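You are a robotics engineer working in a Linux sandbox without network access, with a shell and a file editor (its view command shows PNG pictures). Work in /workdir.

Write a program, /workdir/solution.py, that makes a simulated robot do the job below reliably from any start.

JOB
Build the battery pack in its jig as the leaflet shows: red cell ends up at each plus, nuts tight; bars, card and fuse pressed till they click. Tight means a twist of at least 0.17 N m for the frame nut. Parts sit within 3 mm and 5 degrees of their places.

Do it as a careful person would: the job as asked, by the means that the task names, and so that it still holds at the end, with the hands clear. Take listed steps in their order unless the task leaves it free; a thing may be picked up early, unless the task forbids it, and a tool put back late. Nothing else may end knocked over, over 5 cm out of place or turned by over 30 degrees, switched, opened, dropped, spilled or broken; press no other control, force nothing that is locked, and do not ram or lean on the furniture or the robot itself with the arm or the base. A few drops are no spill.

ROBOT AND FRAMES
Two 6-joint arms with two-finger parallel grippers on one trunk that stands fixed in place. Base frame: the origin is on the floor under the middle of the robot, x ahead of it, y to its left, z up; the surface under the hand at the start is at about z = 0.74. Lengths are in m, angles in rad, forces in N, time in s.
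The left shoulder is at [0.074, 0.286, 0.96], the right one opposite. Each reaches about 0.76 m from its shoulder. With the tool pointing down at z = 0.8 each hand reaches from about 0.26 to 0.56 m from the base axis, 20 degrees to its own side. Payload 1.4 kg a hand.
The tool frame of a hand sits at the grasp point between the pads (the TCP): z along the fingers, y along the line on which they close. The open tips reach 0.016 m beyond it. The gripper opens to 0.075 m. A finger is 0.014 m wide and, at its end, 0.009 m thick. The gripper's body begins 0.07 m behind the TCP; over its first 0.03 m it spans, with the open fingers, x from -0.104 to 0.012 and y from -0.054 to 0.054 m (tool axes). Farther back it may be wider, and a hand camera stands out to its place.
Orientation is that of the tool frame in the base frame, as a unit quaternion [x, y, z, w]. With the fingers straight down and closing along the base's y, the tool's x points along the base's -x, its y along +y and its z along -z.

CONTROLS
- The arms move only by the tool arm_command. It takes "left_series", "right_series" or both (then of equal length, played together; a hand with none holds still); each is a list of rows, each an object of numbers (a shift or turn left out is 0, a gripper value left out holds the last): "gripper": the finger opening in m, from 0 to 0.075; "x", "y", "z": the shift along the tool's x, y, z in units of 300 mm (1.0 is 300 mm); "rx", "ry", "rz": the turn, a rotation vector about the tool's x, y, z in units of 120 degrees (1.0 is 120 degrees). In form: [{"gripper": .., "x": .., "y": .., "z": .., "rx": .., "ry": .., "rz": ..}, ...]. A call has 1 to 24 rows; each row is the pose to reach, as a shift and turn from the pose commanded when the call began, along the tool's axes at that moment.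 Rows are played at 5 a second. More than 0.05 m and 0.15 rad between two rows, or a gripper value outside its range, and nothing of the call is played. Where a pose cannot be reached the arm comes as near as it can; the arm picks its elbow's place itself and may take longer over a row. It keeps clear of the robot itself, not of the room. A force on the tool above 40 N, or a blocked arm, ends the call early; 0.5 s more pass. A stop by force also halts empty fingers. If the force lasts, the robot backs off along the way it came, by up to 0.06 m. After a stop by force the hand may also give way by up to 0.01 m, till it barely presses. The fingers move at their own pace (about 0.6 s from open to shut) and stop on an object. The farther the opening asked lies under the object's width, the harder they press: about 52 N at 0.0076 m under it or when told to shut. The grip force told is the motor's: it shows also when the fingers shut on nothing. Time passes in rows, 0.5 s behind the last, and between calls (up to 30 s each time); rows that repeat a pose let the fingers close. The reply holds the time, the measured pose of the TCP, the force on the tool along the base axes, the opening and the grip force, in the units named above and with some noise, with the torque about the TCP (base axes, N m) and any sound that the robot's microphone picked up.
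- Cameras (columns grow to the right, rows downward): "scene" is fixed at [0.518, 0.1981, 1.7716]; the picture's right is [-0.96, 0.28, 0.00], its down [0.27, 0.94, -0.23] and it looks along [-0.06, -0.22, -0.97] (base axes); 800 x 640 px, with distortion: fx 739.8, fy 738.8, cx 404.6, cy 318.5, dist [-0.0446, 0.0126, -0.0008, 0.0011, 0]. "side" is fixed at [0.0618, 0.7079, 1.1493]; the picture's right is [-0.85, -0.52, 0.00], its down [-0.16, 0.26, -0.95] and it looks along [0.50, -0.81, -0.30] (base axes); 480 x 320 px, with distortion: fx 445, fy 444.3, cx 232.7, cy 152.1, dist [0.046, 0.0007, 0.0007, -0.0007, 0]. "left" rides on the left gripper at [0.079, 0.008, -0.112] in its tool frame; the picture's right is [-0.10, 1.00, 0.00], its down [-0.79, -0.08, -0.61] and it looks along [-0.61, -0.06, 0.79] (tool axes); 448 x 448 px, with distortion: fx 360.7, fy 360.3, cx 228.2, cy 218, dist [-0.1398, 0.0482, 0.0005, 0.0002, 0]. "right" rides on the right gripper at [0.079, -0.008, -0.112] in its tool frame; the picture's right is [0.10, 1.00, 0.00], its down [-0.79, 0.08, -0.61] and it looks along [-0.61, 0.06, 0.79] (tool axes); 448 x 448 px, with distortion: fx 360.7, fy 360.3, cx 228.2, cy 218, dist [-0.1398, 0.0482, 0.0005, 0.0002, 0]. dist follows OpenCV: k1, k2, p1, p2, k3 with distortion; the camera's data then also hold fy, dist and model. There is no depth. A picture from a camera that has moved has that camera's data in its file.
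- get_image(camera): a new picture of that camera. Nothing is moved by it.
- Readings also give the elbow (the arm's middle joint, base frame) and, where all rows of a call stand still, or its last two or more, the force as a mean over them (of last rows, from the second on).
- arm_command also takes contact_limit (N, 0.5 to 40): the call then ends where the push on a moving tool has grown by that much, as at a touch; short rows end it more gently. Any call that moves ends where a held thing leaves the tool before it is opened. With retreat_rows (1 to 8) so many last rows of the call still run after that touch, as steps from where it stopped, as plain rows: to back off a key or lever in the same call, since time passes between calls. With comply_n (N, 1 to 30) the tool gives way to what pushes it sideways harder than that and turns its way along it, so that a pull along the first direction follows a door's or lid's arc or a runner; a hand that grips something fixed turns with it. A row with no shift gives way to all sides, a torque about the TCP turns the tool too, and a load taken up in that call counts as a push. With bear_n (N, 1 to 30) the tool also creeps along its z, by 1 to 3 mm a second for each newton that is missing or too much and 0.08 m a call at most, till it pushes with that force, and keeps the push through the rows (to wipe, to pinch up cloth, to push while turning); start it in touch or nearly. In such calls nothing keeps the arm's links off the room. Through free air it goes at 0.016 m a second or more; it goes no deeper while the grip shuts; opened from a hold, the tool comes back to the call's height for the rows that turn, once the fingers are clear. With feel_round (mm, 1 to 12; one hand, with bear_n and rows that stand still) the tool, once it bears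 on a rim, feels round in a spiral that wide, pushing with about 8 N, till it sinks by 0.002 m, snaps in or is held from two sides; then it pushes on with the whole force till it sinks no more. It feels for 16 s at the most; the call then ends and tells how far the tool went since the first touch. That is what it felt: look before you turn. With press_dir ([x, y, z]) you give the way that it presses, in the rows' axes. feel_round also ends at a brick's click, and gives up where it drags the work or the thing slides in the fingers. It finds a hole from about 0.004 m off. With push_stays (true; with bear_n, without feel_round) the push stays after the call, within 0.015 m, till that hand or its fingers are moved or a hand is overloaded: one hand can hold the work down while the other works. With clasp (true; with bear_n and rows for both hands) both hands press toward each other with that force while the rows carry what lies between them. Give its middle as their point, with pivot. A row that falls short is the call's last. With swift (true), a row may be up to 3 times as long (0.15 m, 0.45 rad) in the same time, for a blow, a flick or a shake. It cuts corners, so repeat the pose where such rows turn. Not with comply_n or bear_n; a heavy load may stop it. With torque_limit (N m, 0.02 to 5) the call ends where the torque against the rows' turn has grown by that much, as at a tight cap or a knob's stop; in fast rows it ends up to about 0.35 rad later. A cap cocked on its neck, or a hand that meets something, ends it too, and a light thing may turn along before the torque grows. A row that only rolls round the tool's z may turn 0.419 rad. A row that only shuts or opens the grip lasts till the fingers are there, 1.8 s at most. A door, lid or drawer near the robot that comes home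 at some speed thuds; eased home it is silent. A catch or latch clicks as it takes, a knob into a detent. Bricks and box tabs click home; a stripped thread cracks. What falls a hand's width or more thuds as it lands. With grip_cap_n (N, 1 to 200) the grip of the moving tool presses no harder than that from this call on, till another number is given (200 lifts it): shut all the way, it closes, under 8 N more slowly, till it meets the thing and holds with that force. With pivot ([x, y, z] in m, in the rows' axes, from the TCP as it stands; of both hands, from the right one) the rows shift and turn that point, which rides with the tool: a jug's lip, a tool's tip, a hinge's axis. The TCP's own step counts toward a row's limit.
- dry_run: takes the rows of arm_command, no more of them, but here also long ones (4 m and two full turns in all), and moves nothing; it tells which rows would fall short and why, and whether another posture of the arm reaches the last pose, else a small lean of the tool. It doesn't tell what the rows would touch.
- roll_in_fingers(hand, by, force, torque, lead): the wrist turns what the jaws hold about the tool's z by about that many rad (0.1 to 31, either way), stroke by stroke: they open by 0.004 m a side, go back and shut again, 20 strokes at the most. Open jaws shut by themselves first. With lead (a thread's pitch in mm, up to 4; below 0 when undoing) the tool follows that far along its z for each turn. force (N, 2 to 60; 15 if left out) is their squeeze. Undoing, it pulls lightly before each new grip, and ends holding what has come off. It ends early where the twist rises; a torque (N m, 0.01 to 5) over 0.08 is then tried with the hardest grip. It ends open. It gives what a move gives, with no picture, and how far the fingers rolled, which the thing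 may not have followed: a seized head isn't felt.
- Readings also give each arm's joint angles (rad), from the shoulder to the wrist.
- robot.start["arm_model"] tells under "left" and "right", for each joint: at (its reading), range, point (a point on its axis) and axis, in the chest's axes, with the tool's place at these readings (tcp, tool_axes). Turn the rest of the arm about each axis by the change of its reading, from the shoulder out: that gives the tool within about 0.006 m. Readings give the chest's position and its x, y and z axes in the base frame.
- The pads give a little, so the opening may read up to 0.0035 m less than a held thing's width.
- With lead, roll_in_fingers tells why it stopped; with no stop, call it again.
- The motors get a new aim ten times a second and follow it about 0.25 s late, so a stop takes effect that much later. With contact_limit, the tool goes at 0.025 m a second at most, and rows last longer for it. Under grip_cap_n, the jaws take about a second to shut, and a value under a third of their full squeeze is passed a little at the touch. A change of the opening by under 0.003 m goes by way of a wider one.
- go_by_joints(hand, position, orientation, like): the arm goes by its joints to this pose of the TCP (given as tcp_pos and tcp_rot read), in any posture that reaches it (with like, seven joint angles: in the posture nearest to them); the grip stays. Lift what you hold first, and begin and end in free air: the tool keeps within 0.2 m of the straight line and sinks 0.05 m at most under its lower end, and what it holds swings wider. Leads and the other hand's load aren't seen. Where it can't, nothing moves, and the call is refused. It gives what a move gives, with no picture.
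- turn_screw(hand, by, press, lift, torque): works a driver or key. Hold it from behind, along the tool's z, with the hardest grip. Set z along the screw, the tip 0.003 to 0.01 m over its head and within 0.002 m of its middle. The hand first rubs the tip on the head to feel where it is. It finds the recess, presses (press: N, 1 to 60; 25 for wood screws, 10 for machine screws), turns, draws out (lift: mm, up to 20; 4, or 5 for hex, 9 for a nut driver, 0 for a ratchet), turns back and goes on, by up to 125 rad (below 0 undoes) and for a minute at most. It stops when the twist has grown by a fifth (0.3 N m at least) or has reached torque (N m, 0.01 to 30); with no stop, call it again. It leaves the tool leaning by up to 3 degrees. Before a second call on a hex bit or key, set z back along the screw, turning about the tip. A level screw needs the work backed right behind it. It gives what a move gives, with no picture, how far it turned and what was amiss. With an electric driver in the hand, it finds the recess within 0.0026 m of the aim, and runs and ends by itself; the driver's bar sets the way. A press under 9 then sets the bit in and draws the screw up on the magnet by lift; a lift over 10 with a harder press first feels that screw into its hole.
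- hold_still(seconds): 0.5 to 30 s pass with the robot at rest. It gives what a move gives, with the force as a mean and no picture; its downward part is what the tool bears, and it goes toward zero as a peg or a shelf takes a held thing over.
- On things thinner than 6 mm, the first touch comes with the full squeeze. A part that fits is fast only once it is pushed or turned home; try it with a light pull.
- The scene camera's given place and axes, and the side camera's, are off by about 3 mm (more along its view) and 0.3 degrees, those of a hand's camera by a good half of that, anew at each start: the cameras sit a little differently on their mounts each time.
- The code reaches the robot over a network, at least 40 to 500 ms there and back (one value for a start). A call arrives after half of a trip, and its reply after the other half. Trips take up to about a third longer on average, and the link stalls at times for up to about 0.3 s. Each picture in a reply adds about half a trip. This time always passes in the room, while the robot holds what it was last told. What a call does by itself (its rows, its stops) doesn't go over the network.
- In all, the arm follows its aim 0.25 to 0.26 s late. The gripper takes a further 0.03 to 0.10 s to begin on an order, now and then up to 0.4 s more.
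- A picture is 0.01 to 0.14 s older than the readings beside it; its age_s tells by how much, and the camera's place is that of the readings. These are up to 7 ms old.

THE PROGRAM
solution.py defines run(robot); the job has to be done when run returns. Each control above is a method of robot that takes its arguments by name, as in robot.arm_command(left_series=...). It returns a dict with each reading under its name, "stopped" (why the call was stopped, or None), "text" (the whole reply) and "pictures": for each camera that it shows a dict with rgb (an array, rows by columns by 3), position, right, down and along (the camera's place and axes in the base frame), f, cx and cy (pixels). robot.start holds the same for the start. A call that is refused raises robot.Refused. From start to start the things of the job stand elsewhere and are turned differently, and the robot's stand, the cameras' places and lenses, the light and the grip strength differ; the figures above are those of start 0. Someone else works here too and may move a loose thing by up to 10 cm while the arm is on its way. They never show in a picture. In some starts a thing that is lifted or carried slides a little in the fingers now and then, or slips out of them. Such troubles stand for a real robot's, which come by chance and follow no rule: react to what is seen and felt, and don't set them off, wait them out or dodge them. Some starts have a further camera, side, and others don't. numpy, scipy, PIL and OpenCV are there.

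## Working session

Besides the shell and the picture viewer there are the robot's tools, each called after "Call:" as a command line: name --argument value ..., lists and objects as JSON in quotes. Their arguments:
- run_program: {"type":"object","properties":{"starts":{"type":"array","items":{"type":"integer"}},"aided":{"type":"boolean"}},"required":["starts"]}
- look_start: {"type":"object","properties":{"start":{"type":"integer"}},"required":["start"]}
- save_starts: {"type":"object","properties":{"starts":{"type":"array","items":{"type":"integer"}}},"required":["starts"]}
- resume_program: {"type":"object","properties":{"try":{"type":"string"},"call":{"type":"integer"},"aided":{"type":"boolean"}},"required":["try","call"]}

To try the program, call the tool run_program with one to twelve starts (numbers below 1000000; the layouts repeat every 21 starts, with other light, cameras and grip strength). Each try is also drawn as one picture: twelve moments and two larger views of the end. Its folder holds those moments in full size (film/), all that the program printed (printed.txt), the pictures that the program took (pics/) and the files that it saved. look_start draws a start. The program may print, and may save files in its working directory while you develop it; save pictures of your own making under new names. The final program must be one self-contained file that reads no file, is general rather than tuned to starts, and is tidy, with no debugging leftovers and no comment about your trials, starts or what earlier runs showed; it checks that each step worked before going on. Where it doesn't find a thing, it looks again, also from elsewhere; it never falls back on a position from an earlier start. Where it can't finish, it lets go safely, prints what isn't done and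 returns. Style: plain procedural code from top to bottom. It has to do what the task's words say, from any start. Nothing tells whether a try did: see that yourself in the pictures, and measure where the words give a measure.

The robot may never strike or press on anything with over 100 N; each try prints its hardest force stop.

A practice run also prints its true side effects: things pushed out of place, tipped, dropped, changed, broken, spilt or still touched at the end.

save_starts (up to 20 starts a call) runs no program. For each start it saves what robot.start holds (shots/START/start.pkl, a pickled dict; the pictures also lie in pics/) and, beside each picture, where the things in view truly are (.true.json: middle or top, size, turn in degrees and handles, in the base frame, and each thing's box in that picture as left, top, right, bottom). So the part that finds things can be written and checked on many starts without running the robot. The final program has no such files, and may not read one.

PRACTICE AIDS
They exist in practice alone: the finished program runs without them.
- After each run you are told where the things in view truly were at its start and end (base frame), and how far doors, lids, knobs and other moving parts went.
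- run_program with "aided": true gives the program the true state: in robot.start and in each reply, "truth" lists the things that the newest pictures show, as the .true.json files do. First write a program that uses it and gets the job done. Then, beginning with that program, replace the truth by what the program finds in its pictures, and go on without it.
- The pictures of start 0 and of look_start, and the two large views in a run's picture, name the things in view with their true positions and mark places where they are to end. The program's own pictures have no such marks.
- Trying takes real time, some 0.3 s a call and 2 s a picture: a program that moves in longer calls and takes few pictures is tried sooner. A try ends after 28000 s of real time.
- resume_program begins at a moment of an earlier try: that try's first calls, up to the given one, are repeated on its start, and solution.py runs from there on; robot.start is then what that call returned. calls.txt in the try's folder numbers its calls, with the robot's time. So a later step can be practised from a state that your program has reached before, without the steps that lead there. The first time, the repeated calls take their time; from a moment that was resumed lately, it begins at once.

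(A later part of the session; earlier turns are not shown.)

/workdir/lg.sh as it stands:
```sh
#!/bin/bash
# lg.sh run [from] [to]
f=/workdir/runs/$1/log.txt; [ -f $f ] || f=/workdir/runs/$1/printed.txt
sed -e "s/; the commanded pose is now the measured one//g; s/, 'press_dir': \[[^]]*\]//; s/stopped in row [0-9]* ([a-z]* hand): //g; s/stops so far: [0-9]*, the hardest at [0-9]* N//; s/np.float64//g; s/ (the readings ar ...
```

```bash
cd /workdir; for k in 21 23 26 44; do echo == $k; ./lg.sh 019_start$k | grep "PECK\|PRESS\|PICK\|DRAG\|LOSE\|TROUBLE" | cut -c1-130 | sed 's/^PECK //; s/ False//; s/\] *\[/][/' | awk '/^PRESS/{n++; if(n>12) next} /^PICK/{n=0} {print}' | head -50; done
```

```text
== 21
PICK holder left at[529.5 73.7 739.7] cost 1.0 legs 1 pitch 22/22 pad[0.0 0 11.0]
PICK card right at[559.6 -365.0 743.9] cost 2.1 legs 1 pitch 35/37 pad[0 0 30.0]
card 2 0 3 [1.5 0.1 15.1 -> [4.5 0.6 13.9 [-2.3 -1.3 11.7 seen [-2.0 -0.8 11.8][0.6 0.5 0]
card -2 0 3 [-3.0 0.4 15.2 -> [-1.8 -0.3 8.9  seen [-1.3 0 9.6][0.2 -0.3 0.1]
card 0 2 3 [0.1 3.0 15.9 -> [0.1 2.1 12.6 [-1.2 2.0 13.2 seen [-1.2 2.5 13.6][0.6 0 0]
card 0 -2 3 [0.2 -0.8 16.3 -> [1.4 -1.2 13.0 [-2.3 -0.7 10.7 seen [-1.6 -1.2 11.0][1.0 -0.2 0.3]
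card 3.5 0 3 [3.1 0.3 15.6 -> [3.4 0.1 13.0 [2.3 -0.3 12.9 seen [2.0 -0.1 13.5][0.6 -0.3 -0.2]
card -3.5 0 3 [-3.9 -0.4 15.7 -> [-1.9 -0.2 13.1 [-2.5 1.4 13.3 seen [-2.6 0.9 13.6][0.6 -0.7 -0.5]
card 2 0 5 [1.3 0.4 15.8 -> [3.1 0.4 13.4 [-2.3 0.4 10.6 seen [-1.4 -0.8 10.4][1.3 -0.6 -0.3]
card -2 0 5 [-2.9 0.3 15.7 -> [-1.5 -0.1 7.3  seen [-1.1 -1.0 7.7][0.3 -0.6 -0.1]
card 0 2 5 [-1.1 0.4 15.3 -> [0.9 2.4 12.6 [-1.4 2.9 12.1 seen [-0.7 2.1 12.6][0.9 -0.8 -0.1]
card 0 -2 5 [-1.8 -2.5 15.0 -> [0.4 -2.8 12.9 [-2.3 -2.6 12.9 seen [-1.9 -3.7 13.4][0.5 -1.3 0.1]
card 3.5 0 5 [2.6 0.9 16.3 -> [3.5 0.6 13.0 [1.3 -2.0 13.5 seen [1.4 -1.3 13.7][0.9 0.1 0]
card -3.5 0 5 [-4.5 0.3 15.8 -> [-0.4 2.0 12.3 [-8.8 -2.0 13.5 seen [-9.0 -2.5 13.6][-0.2 0.2 -0.3]
card 0 0 4 [-0.9 0.3 15.8 -> [-0.8 0.8 7.5  seen [0.3 -0.1 2.8][0.4 0 0]
PRESS 4 0 0 [-0.7 1.1 2.4][0.0 0.5 0.2] seen [0.4 -0.2 2.8][0.2 0.4 0]
PRESS 8 0 0 [-0.5 0.5 2.8][-0.4 -0.2 0.2] seen [0.5 -0.2 2.8][-0.2 -0.2 -0.1]
PRESS 12 0 0 [0.0 -0.2 1.6][-0.4 -0.5 -0.1] seen [0.5 -0.3 2.1][-0.3 -0.2 -0.2]
PRESS 12 4 0 [-0.1 0.7 -1.7][-0.7 0.1 0.1] seen [0.8 -0.2 -1.1][-0.5 0.3 -0.2]
PRESS 12 -4 0 [-0.3 0.9 -0.6][-1.0 -0.2 0.1] seen [0 0 -0.4][-0.8 0.6 -0.1]
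PRESS 12 8 0 [0.9 -1.3 -2.0][-0.6 2.2 -0.1] seen [0.2 0 -1.1][-0.4 2.4 0]
PRESS 12 -8 0 [-0.7 0.6 -2.0][-0.4 1.2 0.3] seen [0.5 0.1 -1.2][-0.3 1.2 0]
PRESS 12 0 6 [0.1 0.3 -1.5][-1.3 1.5 -0.2] seen [0.3 -0.1 -0.8][-1.2 1.7 -0.2]
PRESS 12 0 -6 [1.2 -1.0 -2.3][-0.5 1.8 -0.1] seen [0.2 0.1 -1.5][-0.3 3.4 0]
PRESS 20 0 0 [3.9 -0.6 -2.7][-0.8 3.7 -0.3] seen [1.9 0 -1.1][-0.5 5.2 -0.2] True
PRESS end [-0.1 0.5 -1.1][1.0 6.1 -0.2] True
PICK fuse right at[471.2 -254.2 741.6] cost 15.6 legs 2 pitch 8/8 pad[-5.5 0 22.0]
TROUBLE the fuse slipped out of the fingers
LOSE fuse [393.6 -280.4 855.1]
DRAG fuse right [421.6 -357.9 741.6] shift [-67.6 18.1 0] z [ 0.17 -0.3  -0.94] x [-0.47  0.81 -0.34]
PICK fuse right at[374.2 -346.2 741.7] cost 15.0 legs 2 pitch 8/8 pad[-5.5 0 22.0]
== 23
PICK holder left at[485.6 225.4 733.3] cost 0.2 legs 1 pitch 7/8 pad[0.0 0 11.0]
PICK card right at[502.8 -230.8 737.5] cost 2.1 legs 1 pitch 34/38 pad[0 0 30.0]
card 2 0 3 [1.4 0.1 16.2 -> [1.6 -0.3 13.9 [2.7 -1.7 14.3 seen [2.2 -1.7 13.8][0.3 -0.7 0.7]
card -2 0 3 [-3.2 0.1 15.2 -> [-1.4 0.2 9.6 [-2.2 1.1 6.1 seen [-1.3 0.1 6.5][0.4 -0.7 -0.7]
card 0 2 3 [-0.6 1.4 15.7 -> [-0.7 2.2 13.2 [-2.1 -0.2 11.5 seen [-2.0 -0.3 11.6][1.0 0 -0.9]
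card 0 -2 3 [-1.0 -2.1 15.1 -> [-1.4 -3.3 12.9 [0.0 -1.9 13.8 seen [0.1 -2.2 14.1][0.7 -0.7 -0.1]
card 3.5 0 3 [2.9 -0.1 15.4 -> [4.1 0.2 13.4 [5.0 -2.2 13.5 seen [3.4 -1.2 13.5][0.3 -0.3 0.2]
card -3.5 0 3 [-5.4 -1.3 13.8 -> [-4.3 -0.9 12.6 [-3.9 -3.0 13.0 seen [-5.1 -2.0 13.4][0.1 -1.0 0.2]
card 2 0 5 [0.8 -0.4 15.4 -> [1.1 -0.7 13.2 [1.8 0.2 13.8 seen [0.9 -0.4 13.9][0.3 -0.8 -0.2]
card -2 0 5 [-2.9 0.4 15.9 -> [-2.1 -0.7 11.7 [-4.6 0.6 9.0 seen [-2.5 -0.2 9.0][0.5 0 -0.7]
card 0 2 5 [-0.3 2.2 15.7 -> [-0.3 2.2 12.8 [-2.2 0.1 12.7 seen [-2.3 0.6 13.1][0.3 -0.2 -0.3]
card 0 -2 5 [-0.4 -2.1 15.9 -> [0.7 -0.2 12.6 [1.0 -2.3 12.9 seen [0.7 -1.7 13.8][1.1 -0.7 0]
card 3.5 0 5 [3.1 0 16.0 -> [3.1 -1.4 13.8 [1.2 0.6 13.9 seen [2.3 0.2 14.2][0.1 -0.1 -0.2]
card -3.5 0 5 [-4.5 -0.2 15.7 -> [-2.7 1.9 12.5 [-1.6 0.8 12.1 seen [-2.1 1.6 12.7][1.3 -1.0 -0.9]
card 0 0 4 [-0.5 -0.2 16.4 -> [-1.1 -0.8 12.0 [-1.1 0.2 11.9 seen [0.1 0.1 2.5][0.5 0 -0.5]
PRESS 4 0 0 [-0.3 -0.2 2.3][0.6 0.4 -0.4] seen [0.5 -0.2 2.3][0.7 -0.4 -0.5]
PRESS 8 0 0 [1.0 -1.0 0.5][0.8 0.2 -0.5] seen [0.6 -0.7 0.9][0.8 -0.1 -0.5]
PRESS 12 0 0 [1.2 -1.4 -0.7][1.7 -0.6 -0.2] seen [0.8 -0.6 -0.1][1.8 -0.8 -0.1]
PRESS 12 4 0 [1.1 -1.1 -0.9][1.7 -0.3 0] seen [0.7 -0.6 -0.1][1.7 -0.2 0]
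PRESS 12 -4 0 [0.5 -0.6 -1.4][1.2 -0.8 0] seen [0.7 -0.6 -0.3][1.3 -0.9 0]
PRESS 12 8 0 [0.9 -1.1 -1.6][0.5 0.7 0.3] seen [0.5 -0.7 -0.5][0.5 0.6 0.2] True
PRESS end [0.4 0 -0.6][0.3 2.0 0.5] True
PICK fuse right at[451.2 -242.1 737.5] cost 16.4 legs 2 pitch 7/8 pad[-5.5 0 22.0]
DRAG fuse right [326.8 -293.4 737.2] shift [0 -40.0 0] z [-0.15 09 -0.98] x [-0.85 -0.49  0.17]
PICK fuse right at[318.7 -326.9 737.5] cost 9.4 legs 1 pitch -23/67 pad[-5.5 0 22.0]
fuse 2 0 3 [5.7 0.1 14.5 -> [5.7 -0.1 11.1 [3.1 0.4 12.3 seen [3.0 -0.6 11.0][1.2 0 0]
fuse -2 0 3 [1.7 0.4 14.3 -> [2.6 -0.1 11.5 [0.4 19.3 14.8 seen [1.0 18.0 14.2][-0.4 -0.6 -0.1]
fuse 0 2 3 [3.5 1.8 13.7 -> [3.8 2.4 9.2 [7.5 1.6 11.3 seen [5.3 2.3 11.5][1.6 -0.9 -0.3]
fuse 0 -2 3 [3.0 -1.9 13.5 -> [3.9 -1.6 10.1 [5.0 0 8.4 seen [4.0 0 8.3][1.6 -0.1 0]
fuse 3.5 0 3 [7.2 0.2 13.8 -> [8.5 0.1 11.0 [5.8 -0.1 8.5 seen [3.8 -0.2 8.5][1.4 0.1 0.1]
fuse -3.5 0 3 [0.1 0.2 13.7 -> [2.2 0.7 11.2 [2.6 16.8 11.8 seen [2.5 15.2 11.5][-1.0 -0.5 -0.5]
fuse 2 0 5 [5.8 -0.4 13.5 -> [6.9 1.6 10.6 [11.6 0.6 11.6 seen [9.7 1.1 11.7][1.9 -1.2 0.1]
fuse -2 0 5 [1.9 1.2 14.6 -> [2.5 2.0 10.6 [3.0 14.4 13.6 seen [2.7 13.0 13.8][0.1 -1.0 -0.4]
fuse 0 2 5 [3.3 1.9 13.7 -> [3.3 1.0 7.3  seen [4.3 0.3 9.3][0.1 0.1 -0.2]
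fuse 0 -2 5 [3.3 -1.9 13.8 -> [3.8 -1.3 10.5 [3.9 0.7 8.8 seen [4.4 0.1 9.0][1.6 -0.9 -0.1]
fuse 3.5 0 5 [7.2 0.2 13.7 -> [7.5 -0.4 7.8  seen [7.2 -0.6 8.9][0.1 -0.1 -0.5]
fuse -3.5 0 5 [0.1 -0.6 14.1 -> [-0.1 -0.5 14.1 [4.6 18.2 17.1 seen [4.6 17.4 17.3][1.2 -0.2 0.2]
fuse 0 0 4 [3.6 -0.7 13.6 -> [4.5 0.6 8.9  seen [4.3 0.8 8.2][0.1 -0.4 -0.1]
PRESS 4 0 0 [5.9 0.9 8.2][0.1 -0.2 0] seen [4.2 0.8 8.0][0.0 -0.2 0.2]
PRESS 8 0 0 [5.2 0.2 6.4][-0.2 0.5 0.6] seen [3.8 0.5 6.6][-0.2 0.7 0.6]
PRESS 12 0 0 [4.2 0.5 5.0][-0.8 1.1 0.7] seen [3.4 0.4 5.5][-0.8 1.5 0.6]
PRESS 12 4 0 [6.7 0.2 4.3][-1.2 1.0 0.8] seen [3.9 0.3 4.9][-1.2 1.5 0.9]
PRESS 12 -4 0 [5.6 0.5 3.5][-0.8 0.9 0.6] seen [4.3 0.3 4.5][-0.9 0.5 0.7]
PRESS 12 8 0 [6.2 0.1 0.6][-2.0 1.9 1.7] seen [4.1 0.4 1.6][-2.0 1.8 1.8] True
PRESS end [3.9 0.6 0.7][-1.7 0.8 1.9] True
== 26
PICK holder left at[447.4 95.2 740.5] cost 0.4 legs 1 pitch 15/15 pad[0.0 0 11.0]
PICK card right at[492.6 -363.2 744.8] cost 3.2 legs 1 pitch 28/30 pad[-6.0 0 30.0]
card 2 0 3 [1.0 0.5 15.4 -> [1.3 0.6 13.3 [-0.9 -0.7 11.4 seen [-0.6 -0.1 11.0][0.6 0.2 -0.7]
card -2 0 3 [-3.0 0.1 16.0 -> [-1.7 1.3 6.9  seen [-0.5 0.1 7.0][0.1 0 -0.1]
card 0 2 3 [-0.8 2.2 15.4 -> [-0.6 1.0 6.6  seen [-0.4 0.4 6.7][-0.2 0.3 -0.1]
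card 0 -2 3 [-0.9 -2.0 15.4 -> [0.2 -0.8 12.7 [-3.6 -2.6 13.1 seen [-3.1 -3.5 12.9][0.5 0.2 0.1]
card 3.5 0 3 [2.8 -0.1 15.9 -> [4.5 1.2 12.9 [-0.7 -1.6 10.5 seen [-0.8 -0.9 10.4][0.8 0.8 0.1]
card -3.5 0 3 [-4.3 0 15.6 -> [-2.6 1.5 12.4 [-5.0 0.2 13.1 seen [-6.5 -0.9 12.7][0.7 -0.4 -0.1]
card 2 0 5 [1.2 -0.3 15.3 -> [1.2 -0.1 7.9  seen [0.8 0.5 7.8][-0.2 0.5 0.4]
card -2 0 5 [-2.8 0 15.2 -> [-2.4 0.2 12.5 [-4.5 -3.0 12.8 seen [-4.4 -2.6 12.7][0.3 -0.7 -0.6]
card 0 2 5 [-0.9 2.7 17.2 -> [-0.6 1.5 7.1  seen [-0.1 0.5 6.9][0.3 -0.2 -0.1]
card 0 -2 5 [-1.0 -2.4 15.6 -> [-2.1 -2.0 12.1 [-1.7 -2.4 12.8 seen [-1.3 -2.9 12.8][0.4 -0.3 0]
card 3.5 0 5 [2.7 -0.7 15.4 -> [2.3 -0.1 12.6 [-1.1 -2.3 9.6 seen [-0.8 -1.0 9.4][1.2 0.8 -0.1]
card -3.5 0 5 [-4.6 0.2 15.0 -> [-4.1 0.1 14.6 [-3.6 -2.7 14.4 seen [-8.3 -2.9 13.2][0.4 6.8 -0.1]
card 0 0 4 [-1.1 0.1 15.1 -> [0.5 -0.5 12.3 [-1.1 -1.6 12.9 seen [0.2 -0.4 3.3][1.2 -0.2 -0.9]
PRESS 4 0 0 [-1.0 -0.3 4.2][1.5 0.3 -1.0] seen [-1.5 -0.6 4.2][1.5 1.1 -0.9]
PRESS 8 0 0 [-1.8 -0.4 5.5][1.8 1.3 -1.0] seen [-2.0 -0.8 5.2][1.8 2.1 -0.9]
PRESS 12 0 0 [-2.7 0.2 3.8][2.3 1.8 -0.8] seen [-1.2 -0.7 3.8][2.4 0.8 -0.8]
PRESS 12 4 0 [-0.9 -0.9 1.6][2.8 1.3 -1.0] seen [-0.5 -0.6 1.4][2.7 1.0 -0.7]
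PRESS 12 -4 0 [-1.1 -0.2 1.0][2.5 -0.4 -0.7] seen [-1.1 -0.4 1.3][2.7 -0.3 -0.6]
PRESS 12 8 0 [1.2 -0.1 0.9][2.4 0.3 -0.5] seen [1.4 -0.5 0.5][2.4 0.3 -0.3]
PRESS 12 -8 0 [1.3 -0.7 0.6][2.0 -1.3 -0.6] seen [1.5 -0.6 0.3][2.0 -1.4 -0.4]
PRESS 12 0 6 [1.2 -0.8 -0.6][0.4 -1.7 -0.6] seen [1.6 -0.8 -0.7][0.4 -1.6 -0.4]
PRESS 12 0 -6 [1.7 -0.4 -0.3][1.2 -1.8 -0.4] seen [1.9 -0.8 -0.3][1.2 -1.7 -0.3]
PRESS 20 0 0 [7.2 -0.8 -1.3][1.1 -3.7 -0.7] seen [5.8 -0.2 -0.3][1.0 -3.4 -0.4] True
PRESS end [3.0 -0.4 -0.4][-0.1 -1.7 0.3] True
PICK fuse right at[347.2 -300.0 744.9] cost 10.3 legs 1 pitch -23/67 pad[-5.5 0 22.0]
fuse 2 0 3 [5.1 -0.9 13.7 -> [7.4 0.5 11.9 [0.9 -3.8 11.2 seen [0.7 -3.8 11.1][0.3 0.1 0.3]
fuse -2 0 3 [1.4 -0.2 13.9 -> [3.3 1.4 8.9 [1.7 -0.4 8.8 seen [2.2 0.1 8.6][1.2 0.5 0.1]
fuse 0 2 3 [3.6 2.2 13.4 -> [6.1 3.7 11.7 [1.3 -0.4 12.1 seen [0.4 -0.3 11.6][0.1 0.3 0.3]
fuse 0 -2 3 [3.3 -2.0 13.3 -> [5.4 -1.6 11.3 [1.3 -1.3 11.3 seen [1.2 -0.8 11.4][0.5 -0.5 -0.2]
fuse 3.5 0 3 [7.1 0.2 13.9 -> [10.8 2.5 10.4 [11.6 -0.7 10.4 seen [10.9 0.7 11.4][1.5 -1.7 -0.8]
fuse -3.5 0 3 [0.3 0.1 14.8 -> [2.4 1.0 10.0 [2.1 0.3 8.4 seen [2.6 0.4 9.1][2.4 -1.0 -0.6]
fuse 2 0 5 [5.7 -0.2 13.9 -> [9.3 2.9 11.5 [8.5 -0.7 11.4 seen [7.5 0.3 11.4][1.3 -1.2 -0.5]
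fuse -2 0 5 [1.6 -0.1 14.1 -> [2.7 0.7 10.9 [1.4 -0.5 11.4 seen [0.5 -0.6 11.3][0.9 0.7 -0.5]
fuse 0 2 5 [2.9 1.1 13.3 -> [4.7 0.7 8.1  seen [3.2 1.1 8.6][0.0 -1.2 -0.2]
fuse 0 -2 5 [3.9 -1.8 13.9 -> [7.1 -1.3 11.5 [3.0 -5.0 11.5 seen [2.5 -5.0 11.4][0.4 -0.7 -0.4]
fuse 3.5 0 5 [7.1 0.4 13.7 -> [9.7 -0.3 11.6 [2.5 -1.1 11.6 seen [2.8 -2.1 11.4][0.2 -0.4 -0.1]
fuse -3.5 0 5 [-0.4 0.3 13.5 -> [2.1 1.3 10.9 [0.2 0.6 11.8 seen [0.7 0.5 11.5][1.3 -0.3 0]
fuse 0 0 4 [3.8 0.4 13.5 -> [6.2 0.8 11.4 [3.8 -3.4 11.8 seen [2.9 -4.1 11.5][0.3 -0.6 -0.1]
fuse 0 0 4 [4.1 0.9 14.0 -> [4.8 0.4 8.9  seen [3.4 0.8 6.0][-0.4 -1.0 0]
PRESS 4 0 0 [2.5 1.0 6.6][0.2 -0.3 0.3] seen [2.5 0.9 5.9][0.1 -0.8 0.2]
PRESS 8 0 0 [2.4 1.4 6.4][0.9 -0.2 0.5] seen [2.6 0.9 6.0][0.8 -0.8 0.5]
PRESS 12 0 0 [2.5 2.4 6.3][0.0 0 0.1] seen [2.6 0.9 5.6][-0.1 0.2 0.1]
PRESS 12 4 0 [2.7 1.7 5.8][0.3 1.2 0.5] seen [4.2 0.7 5.4][0.1 -0.7 0.6]
PRESS 12 -4 0 [3.7 2.0 6.6][1.4 -1.1 0] seen [4.7 0.8 5.6][1.1 -1.8 0]
PRESS 12 8 0 [6.9 1.4 5.7][1.3 -1.1 0.6] seen [6.2 0.6 5.1][1.1 -1.8 0.8]
PRESS 12 -8 0 [4.8 2.7 6.8][2.3 -2.4 0.1] seen [5.3 1.2 6.1][2.3 -2.4 0.3]
PRESS 12 0 6 [5.6 2.7 5.9][0.8 -1.8 0.3] seen [5.9 1.0 5.0][0.6 -2.0 0.2]
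PRESS 12 0 -6 [5.9 2.2 4.8][2.7 -2.1 0.5] seen [6.4 1.0 4.9][2.6 -2.3 0.5]
== 44
PICK holder left at[480.9 227.0 737.3] cost 0.2 legs 1 pitch 7/8 pad[0 0 11.0]
PICK card right at[495.4 -228.4 741.6] cost 2.1 legs 1 pitch 35/38 pad[0.0 0 30.0]
card 2 0 3 [0.7 0.2 15.5 -> [2.3 -1.1 13.6 [5.7 -2.4 13.6 seen [5.3 -2.0 13.5][0.4 -2.2 -0.2]
card -2 0 3 [-3.4 0.3 15.1 -> [-2.0 0.7 7.3  seen [-1.3 0.3 7.9][0.4 0 -0.5]
card 0 2 3 [-0.5 2.4 15.7 -> [-0.4 2.9 13.3 [-2.9 -0.1 12.4 seen [-1.5 -0.8 12.7][0.2 -0.8 -0.2]
card 0 -2 3 [-0.7 -2.3 15.3 -> [0.2 -1.4 13.1 [-1.8 -0.4 10.9 seen [-1.7 -0.6 10.9][1.5 0.1 -0.1]
card 3.5 0 3 [2.9 0.3 16.1 -> [3.2 -0.1 13.8 [2.6 -0.9 13.3 seen [2.4 -0.6 13.3][-0.1 -1.1 -0.5]
card -3.5 0 3 [-4.2 -0.2 15.1 -> [-4.3 1.3 13.3 [-1.3 0.9 12.3 seen [-1.4 0.8 12.9][1.5 -0.5 -0.6]
card 2 0 5 [0.7 -0.3 15.3 -> [1.1 -1.0 12.4 [-1.0 -0.6 8.1 seen [-0.9 -0.7 8.0][0.9 0 -0.4]
card -2 0 5 [-3.2 -0.7 14.5 -> [-1.0 0.7 12.2 [-1.6 -0.6 11.6 seen [-1.6 -0.7 11.3][1.0 -0.2 -0.5]
card 0 2 5 [-0.8 1.5 15.1 -> [-0.7 0.6 12.5 [-1.9 1.5 10.9 seen [-1.5 0.3 11.1][1.0 0.1 -0.8]
card 0 -2 5 [-1.2 -2.6 14.9 -> [-0.5 -3.0 13.5 [-1.2 -5.0 13.2 seen [-1.7 -4.9 13.4][0.1 -0.2 0.2]
card 3.5 0 5 [2.6 0.5 15.9 -> [2.5 -0.4 13.1 [-0.5 -0.6 10.4 seen [-1.2 -0.4 10.3][0.9 0.7 -0.3]
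card -3.5 0 5 [-4.3 0.8 15.8 -> [-3.1 -0.1 13.1 [-6.0 17.3 13.5 seen [-5.4 16.6 13.5][-0.5 -0.3 -0.5]
card 0 0 4 [-0.6 0.4 15.8 -> [-0.1 -0.4 10.9 [-1.7 0.2 10.1 seen [-0.7 0.2 3.0][0.2 -0.1 -0.9]
PRESS 4 0 0 [-1.5 0.6 2.0][0.5 -0.4 -0.6] seen [-0.2 0.2 2.2][0.5 -0.8 -0.8]
PRESS 8 0 0 [-0.4 0.4 0.6][0.9 -1.1 -0.5] seen [0.6 0 0.6][0.9 -1.5 -0.8]
PRESS 12 0 0 [2.1 -0.8 -0.3][0.9 -2.0 -0.4] seen [1.4 -0.3 -0.4][1.0 -2.1 -0.4]
PRESS 12 4 0 [1.8 -0.8 -0.8][0.9 -1.7 -0.3] seen [1.3 -0.5 -0.2][1.0 -2.9 -0.3]
PRESS 12 -4 0 [2.1 -1.4 -0.3][1.0 -3.8 -0.5] seen [1.9 -0.7 -0.2][1.2 -4.5 -0.3]
PRESS 12 8 0 [2.6 -1.6 -1.0][0.8 -3.3 -0.3] seen [1.4 -0.6 -0.3][0.9 -3.1 -0.2]
PRESS 12 -8 0 [2.7 -1.9 -0.7][1.1 -5.8 -0.2] seen [2.2 -0.7 -0.1][1.2 -6.5 -0.2]
PRESS 12 0 6 [2.8 -0.8 -1.1][-0.5 -6.1 -0.5] seen [2.2 -0.3 -0.5][-0.3 -6.2 -0.4]
PRESS 12 0 -6 [1.9 2.5 -0.3][-2.5 -6.4 -0.6] seen [0.9 1.5 0.8][-2.5 -6.6 -0.7]
PRESS 20 0 0 [4.6 0.1 0][-3.8 -7.6 -0.8] seen [3.1 1.0 1.1][-3.6 -7.4 -0.7]
PRESS 20 6 0 [5.8 -0.2 -0.2][-4.2 -7.0 -0.4] seen [3.4 0.8 1.2][-4.0 -6.7 -0.3]
PRESS 20 -6 0 [6.3 -0.1 0][-4.8 -9.0 -0.1] seen [4.7 1.8 1.3][-4.5 -8.6 0]
PICK fuse right at[443.9 -239.1 740.7] cost 17.0 legs 2 pitch 8/8 pad[-5.5 0 22.0]
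PICK fuse right at[326.5 -273.5 741.3] cost 8.3 legs 1 pitch -31/59 pad[-5.5 0 22.0]
TROUBLE the right arm was stopped: FORCE 43 N
PICK fuse right at[326.2 -273.8 740.1] cost 17.2 legs 2 pitch -1/0 pad[-5.5 0 22.0]
```

```bash
cd /workdir; ls; wc -l src/*.py dev/*.py; cat src/a_geom.py src/col.py src/b_parts.py
```

```text
ba0.py
ba1.py
ba2.py
bb0.py
bb1.py
bb2.py
build.py
c1.py
collect.py
cp.py
crop.py
crop2.py
cs.py
cs2.py
cs3.py
d1.py
d2.py
dd.py
dev
e1.py
e2.py
e3.py
e4.py
e5.py
ed.py
ev.sh
ex.py
fit.py
g1.py
g2.py
k1.py
k2.py
k3.py
k4.py
kin.py
lg.sh
lib.py
mod.py
p1.py
p2.py
pics
q.py
q2.py
rk.py
runs
sh.py
shots
solution.py
src
src_014
src_015
src_016
st.py
start0
t1.py
t2.py
t3.py
t4.py
t5.py
u.py
v
   79 src/a_geom.py
  155 src/b_parts.py
  186 src/c_filter.py
   13 src/col.py
  278 src/d_vision.py
  268 src/e_find.py
  269 src/f_plan.py
  188 src/g_move.py
   27 src/h_seats.py
  134 src/i_look.py
  212 src/j_skills.py
   20 dev/comp.py
   26 dev/dry.py
   84 dev/hooks.py
   45 dev/peck.py
    9 dev/run1.py
   33 dev/servo.py
   18 dev/short.py
   19 dev/side.py
 2063 total
"""Builds the battery pack in its jig, step by step as the leaflet shows.

Every part has a small edge-and-colour model. One Kalman filter holds the poses of the parts
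together with the errors of the arms and cameras, and each picture updates it. A planner picks
the hand and the grasp for each part, by way of the table where one grasp will not do.
Lengths are in mm and angles in rad, unless a name says otherwise.
"""
from functools import cache
from types import SimpleNamespace as Record

import cv2
import numpy as np
from scipy.spatial.transform import Rotation

cv2.setNumThreads(1)
DEG = np.pi / 180
world = Record()


class Trouble(Exception):
    """A step did not work out."""


# ---------------------------------------------------------------- poses

def pose(at=(0, 0, 0), turn=(0, 0, 0)):
    matrix = np.eye(4)
    matrix[:3, :3] = cv2.Rodrigues(np.array(turn, float))[0]
    matrix[:3, 3] = at
    return matrix


def pose_of_axes(axes, at):
    u, _, vt = np.linalg.svd(np.transpose(axes))
    matrix = pose(at)
    matrix[:3, :3] = u @ vt
    return matrix


def moved(matrix, step):
    return matrix @ pose(step[:3], step[3:])


def offset(a, b):
    """The shift and turn that lead from pose a to pose b, in a's axes."""
    step = np.linalg.inv(a) @ b
    return np.r_[step[:3, 3], Rotation.from_matrix(step[:3, :3]).as_rotvec()]


def apply(matrix, points):
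    return np.asarray(points) @ matrix[:3, :3].T + matrix[:3, 3]


def adjoint(matrix):
    """Turns a small motion given in this frame into one given in the outer frame."""
    turn = matrix[:3, :3]
    return np.block([[turn, np.cross(matrix[:3, 3], turn.T).T], [np.zeros((3, 3)), turn]])


def raised(matrix, height):
    return pose((0, 0, height)) @ matrix


def pointing_down(at, yaw=0.0, pitch=0.0):
    return pose(at, (0, 0, yaw)) @ pose(turn=(0, np.pi - pitch, 0))


def length(vectors):
    return np.linalg.norm(vectors, axis=-1)


def lattice(*axes):
    return np.stack(np.meshgrid(*axes, indexing="ij"), -1).reshape(-1, len(axes))


def evenly(low, high, step):
    count = max(1, round((high - low) / step))
    return low + (np.arange(count) + 0.5) * (high - low) / count


# For each colour: the line of tints that it takes on in shade, sheen and reflections, the
# width of that line, and how well it fits a spot that the light has washed out.
COLOURS = {"wood": ([(0.12, 0.2), (0.4, 0.52)], 0.08, 0.3),
           "grey": ([(0, -0.03), (0, -0.15)], 0.07, 0.3),
           "green": ([(-1.05, -0.03), (-0.37, 0.07), (-0.05, 0.3)], 0.11, 0),
           "red": ([(0.37, 0.17), (1.35, 0.62)], 0.13, 0),
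           "yellow": ([(0.08, 0.4), (0.35, 0.95)], 0.11, 0.5),
           "blue": ([(-0.15, -0.4), (-0.36, -1)], 0.14, 0),
           "orange": ([(0.14, 0.18), (0.75, 0.85)], 0.1, 0.6),
           "brass": ([(0.12, 0.45), (0.32, 0.68)], 0.1, 0.5),
           "silver": ([(-0.06, 0.02), (0.02, -0.1), (0.08, 0.08)], 0.07, 1)}
TABLE_RGB = np.float32([108, 125, 118])

# ---------------------------------------------------------------- the parts
# A part is made of boxes and upright rods; x is its depth, y its length, z = 0 its underside.
# Very thin ones are prints and hole rims.

def box(x, y, z, colour=None):
    low, high = np.array([np.sort(s) if np.ndim(s) else (-s, s) for s in (x, y, z)], float).T
    return Record(low=low, high=high, colour=colour, round=False)


def rod(x, y, radius, z, colour=None):
    solid = box((x - radius, x + radius), (y - radius, y + radius), z, colour)
    solid.round = True
    return solid


def skin(level):
    return level - 0.1, level + 0.1


def screws(x, y, level):
    return [rod(a * x, b * y, 2.6, skin(level + 0.6)) for a in BOTH for b in BOTH]


def bar(pegs, colour):
    half = 11.2 * pegs - 2.55
    return [box(7.9, half, (5.85, 16.4), colour), box(7.9, half, (3.85, 5.85)),
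            *[rod(0, y, 3.3, (0, 3.85)) for y in evenly(-11.2 * pegs, 11.2 * pegs, 22.4)]]


def cell(band, *top):
    return [rod(0, 0, 9, (0, 64.8), "green"), rod(0, 0, 9.05, band, "red"), *top]


BOTH = (-1, 1)
ROW = 13
POCKETS = [78.4 - 22.4 * i for i in range(8)]
POSTS = (108, -108)
RACK_HOLES = [(a * 27.8, y) for a in BOTH for y in (-75, -25, 25, 75)]
STRIPES = (((47, 88), "red"), (43, "yellow"), ((-88, -47), "blue"))
SOLIDS = {
    "jig": [box(44.7, 144.6, (0, 11), "wood"), *screws(39.5, 139.3, 11)]
    + [box(37.8, (b * 123.7, b * 131.5), (11, 18), "wood") for b in BOTH]
    + [box((a * 29.4, a * 37.8), (b * 85.5, b * 123.7), (11, 18), "wood") for a in BOTH for b in BOTH],
    "cell rack": [box(50, 100.1, (0, 21.7), "wood"), *screws(44, 94, 21.7)]
    + [rod(x, y, 10.3, skin(21.7)) for x, y in RACK_HOLES],
    "card rack": [box(50, 40, (0, 16.9), "wood"), *screws(44, 34, 16.9), box((-26.9, -23.1), 31.8, skin(16.9))]
    + [box((27.5, 31.1), (b * 3.3, b * 12.8), skin(16.9)) for b in BOTH],
    "holder": [box(28.1, 122, (0, 17.7), "grey"), box((-21, -17.3), (-65.6, -4.3), skin(17.7))]
    + [box((-20.8, -17.6), (y - 4, y + 4), skin(17.7)) for y in (42.1, 58.1)]
    + [rod(ROW, y, 9.5, skin(17.7)) for y in POCKETS]
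    + [rod(ROW, y, 6.45, (17.7, 61), "grey") for y in POSTS]
    + [rod(ROW, y, 2.9, (61, 88)) for y in POSTS],
    "frame": [box(15.15, 121.9, (0, 12.3), "grey")]
    + [rod(0, y, 4.8, skin(12.3)) for y in POCKETS] + [rod(0, y, 3.8, skin(12.3)) for y in POSTS]
    + [box((a * 10.85, a * 15.25), y, skin(12.3), colour) for a in BOTH for y, colour in STRIPES]
    + [box(skin(a * 15.15), y, (0, 12.3), colour) for a in BOTH for y, colour in STRIPES],
    "plus cell": cell((58.1, 63.1), rod(0, 0, 8, skin(64.8), "red"), rod(0, 0, 3.5, skin(64.9))),
    "minus cell": cell((1.7, 6.7), rod(0, 0, 7.55, skin(64.8), "silver")),
    "nut": [rod(0, 0, 11.75, (5.9, 15.7), "brass"), rod(0, 0, 6.8, (0, 5.9)), rod(0, 0, 3.8, skin(15.7))],
    "blue bar": bar(2, "blue"),
    "yellow bar": bar(4, "yellow"),
    "red bar": bar(2, "red"),
    "card": [box(0.8, 30.15, (0, 38.3), "green"), box((0.8, 3.35), 27.8, (16.5, 37.4)),
             box(skin(-0.8), 26.4, (0, 9.1))]
    + [box((-3, -0.8), (y - 3.95, y + 3.95), (19.3, 29)) for y in (-20.2, -8.1, 8.1, 20.2)],
    "fuse": [box(3.85, 14.5, (11, 30.6), "orange")]
    + [box(0.45, (b * 4.7, b * 11.5), (0, 11), "silver") for b in BOTH],
}


def is_round(kind):
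    return kind.endswith(("cell", "nut"))


def is_print(solid):
    return min(solid.high - solid.low) < 0.5


def outline_of(solid):
    """The corners of a solid's cross-section."""
    middle, half = (solid.high + solid.low)[:2] / 2, (solid.high - solid.low)[:2] / 2
    if not solid.round:
        return middle + half * np.array([(-1, -1), (1, -1), (1, 1), (-1, 1)])
    angles = np.arange(24) * np.pi / 12
    return middle + 1.005 * half * np.c_[np.cos(angles), np.sin(angles)]


def is_inside(solid, points, margin):
    away = np.abs(points - (solid.high + solid.low) / 2) / ((solid.high - solid.low) / 2 + margin)
    return (away.max(1) < 1) & ((length(away[:, :2]) < 1) | (not solid.round))


def edges_of(solid, step):
    """Rows of point, direction times length, the two face normals, and 1 if it is only a contour."""
    rows, up = [], np.array([0, 0, 1.0])
    size = solid.high - solid.low
    ring = np.c_[outline_of(solid), np.zeros(24 if solid.round else 4)]
    sides = np.roll(ring, -1, 0) - ring
    normals = np.cross(sides, up) / length(sides)[:, None]

    def line(start, along, face, other, contour=0):
        parts = evenly(0, 1, step / length(along))
        rows.extend(np.r_[start + part * along, along / len(parts), face, other, contour] for part in parts)

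    for i, (corner, side) in enumerate(zip(ring, sides)):
        if length(side) > 1 or solid.round:
            line(corner + solid.high[2] * up, side, up, normals[i])
            if size[2] > 1:
                line(corner + solid.low[2] * up, side, -up, normals[i])
        if size[2] > 1:
            line(corner + solid.low[2] * up, size[2] * up, normals[i - 1], normals[i], solid.round)
    return np.array(rows)


def faces_of(solid, step):
    """Rows of point and normal, spread over the surface."""
    rows = []
    for axis in (2,) if solid.round else (0, 1, 2):
        for sign, level in ((-1, solid.low[axis]), (1, solid.high[axis])):
            spans = [[level] if k == axis else evenly(solid.low[k], solid.high[k], step) for k in range(3)]
            rows += [np.r_[point, sign * np.eye(3)[axis]] for point in lattice(*spans)]
    if solid.round and not is_print(solid):
        ring = outline_of(solid)[::2]
        normals = (ring - ring.mean(0)) / length(ring - ring.mean(0))[:, None]
        rows += [np.r_[point, z, normal, 0] for point, normal in zip(0.99 * ring + 0.01 * ring.mean(0), normals)
                 for z in evenly(solid.low[2], solid.high[2], step)]
    rows = np.array(rows)
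    return rows[is_inside(solid, rows[:, :3], 0.01)]


@cache
def shape_of(kind):
    solids = SOLIDS[kind]
    corners = [np.array([(*xy, z) for xy in outline_of(s) for z in (s.low[2], s.high[2])]) for s in solids]
    low, high = np.vstack(corners).min(0), np.vstack(corners).max(0)
    step = 2 if length(high - low) < 100 else 3.5
    edges, probes, colours = [], [], []
    for solid in solids:
        lines, faces = edges_of(solid, step), faces_of(solid, step)
        for other in solids:
            if other is not solid:
                margin = 1.5 * (is_print(other) and not is_print(solid))
                faces = faces[~is_inside(other, faces[:, :3] + 0.05 * faces[:, 3:], margin)]
                covered = is_inside(other, lines[:, :3] + 0.3 * (lines[:, 6:9] - lines[:, 9:12]), 0) & (lines[:, 12] == 0)
                lines[covered, 6:9] = lines[covered, 9:12]
        edges.append(lines)
        if solid.colour:
            probes.append(faces)
            colours += [list(COLOURS).index(solid.colour)] * len(faces)
    return Record(edges=np.vstack(edges), probes=np.vstack(probes), colours=np.array(colours),
                  solids=[s for s in solids if not is_print(s)],
                  corners=[c for c, s in zip(corners, solids) if not is_print(s)],
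                  middle=(low + high) / 2, radius=length(high - low) / 2)
```

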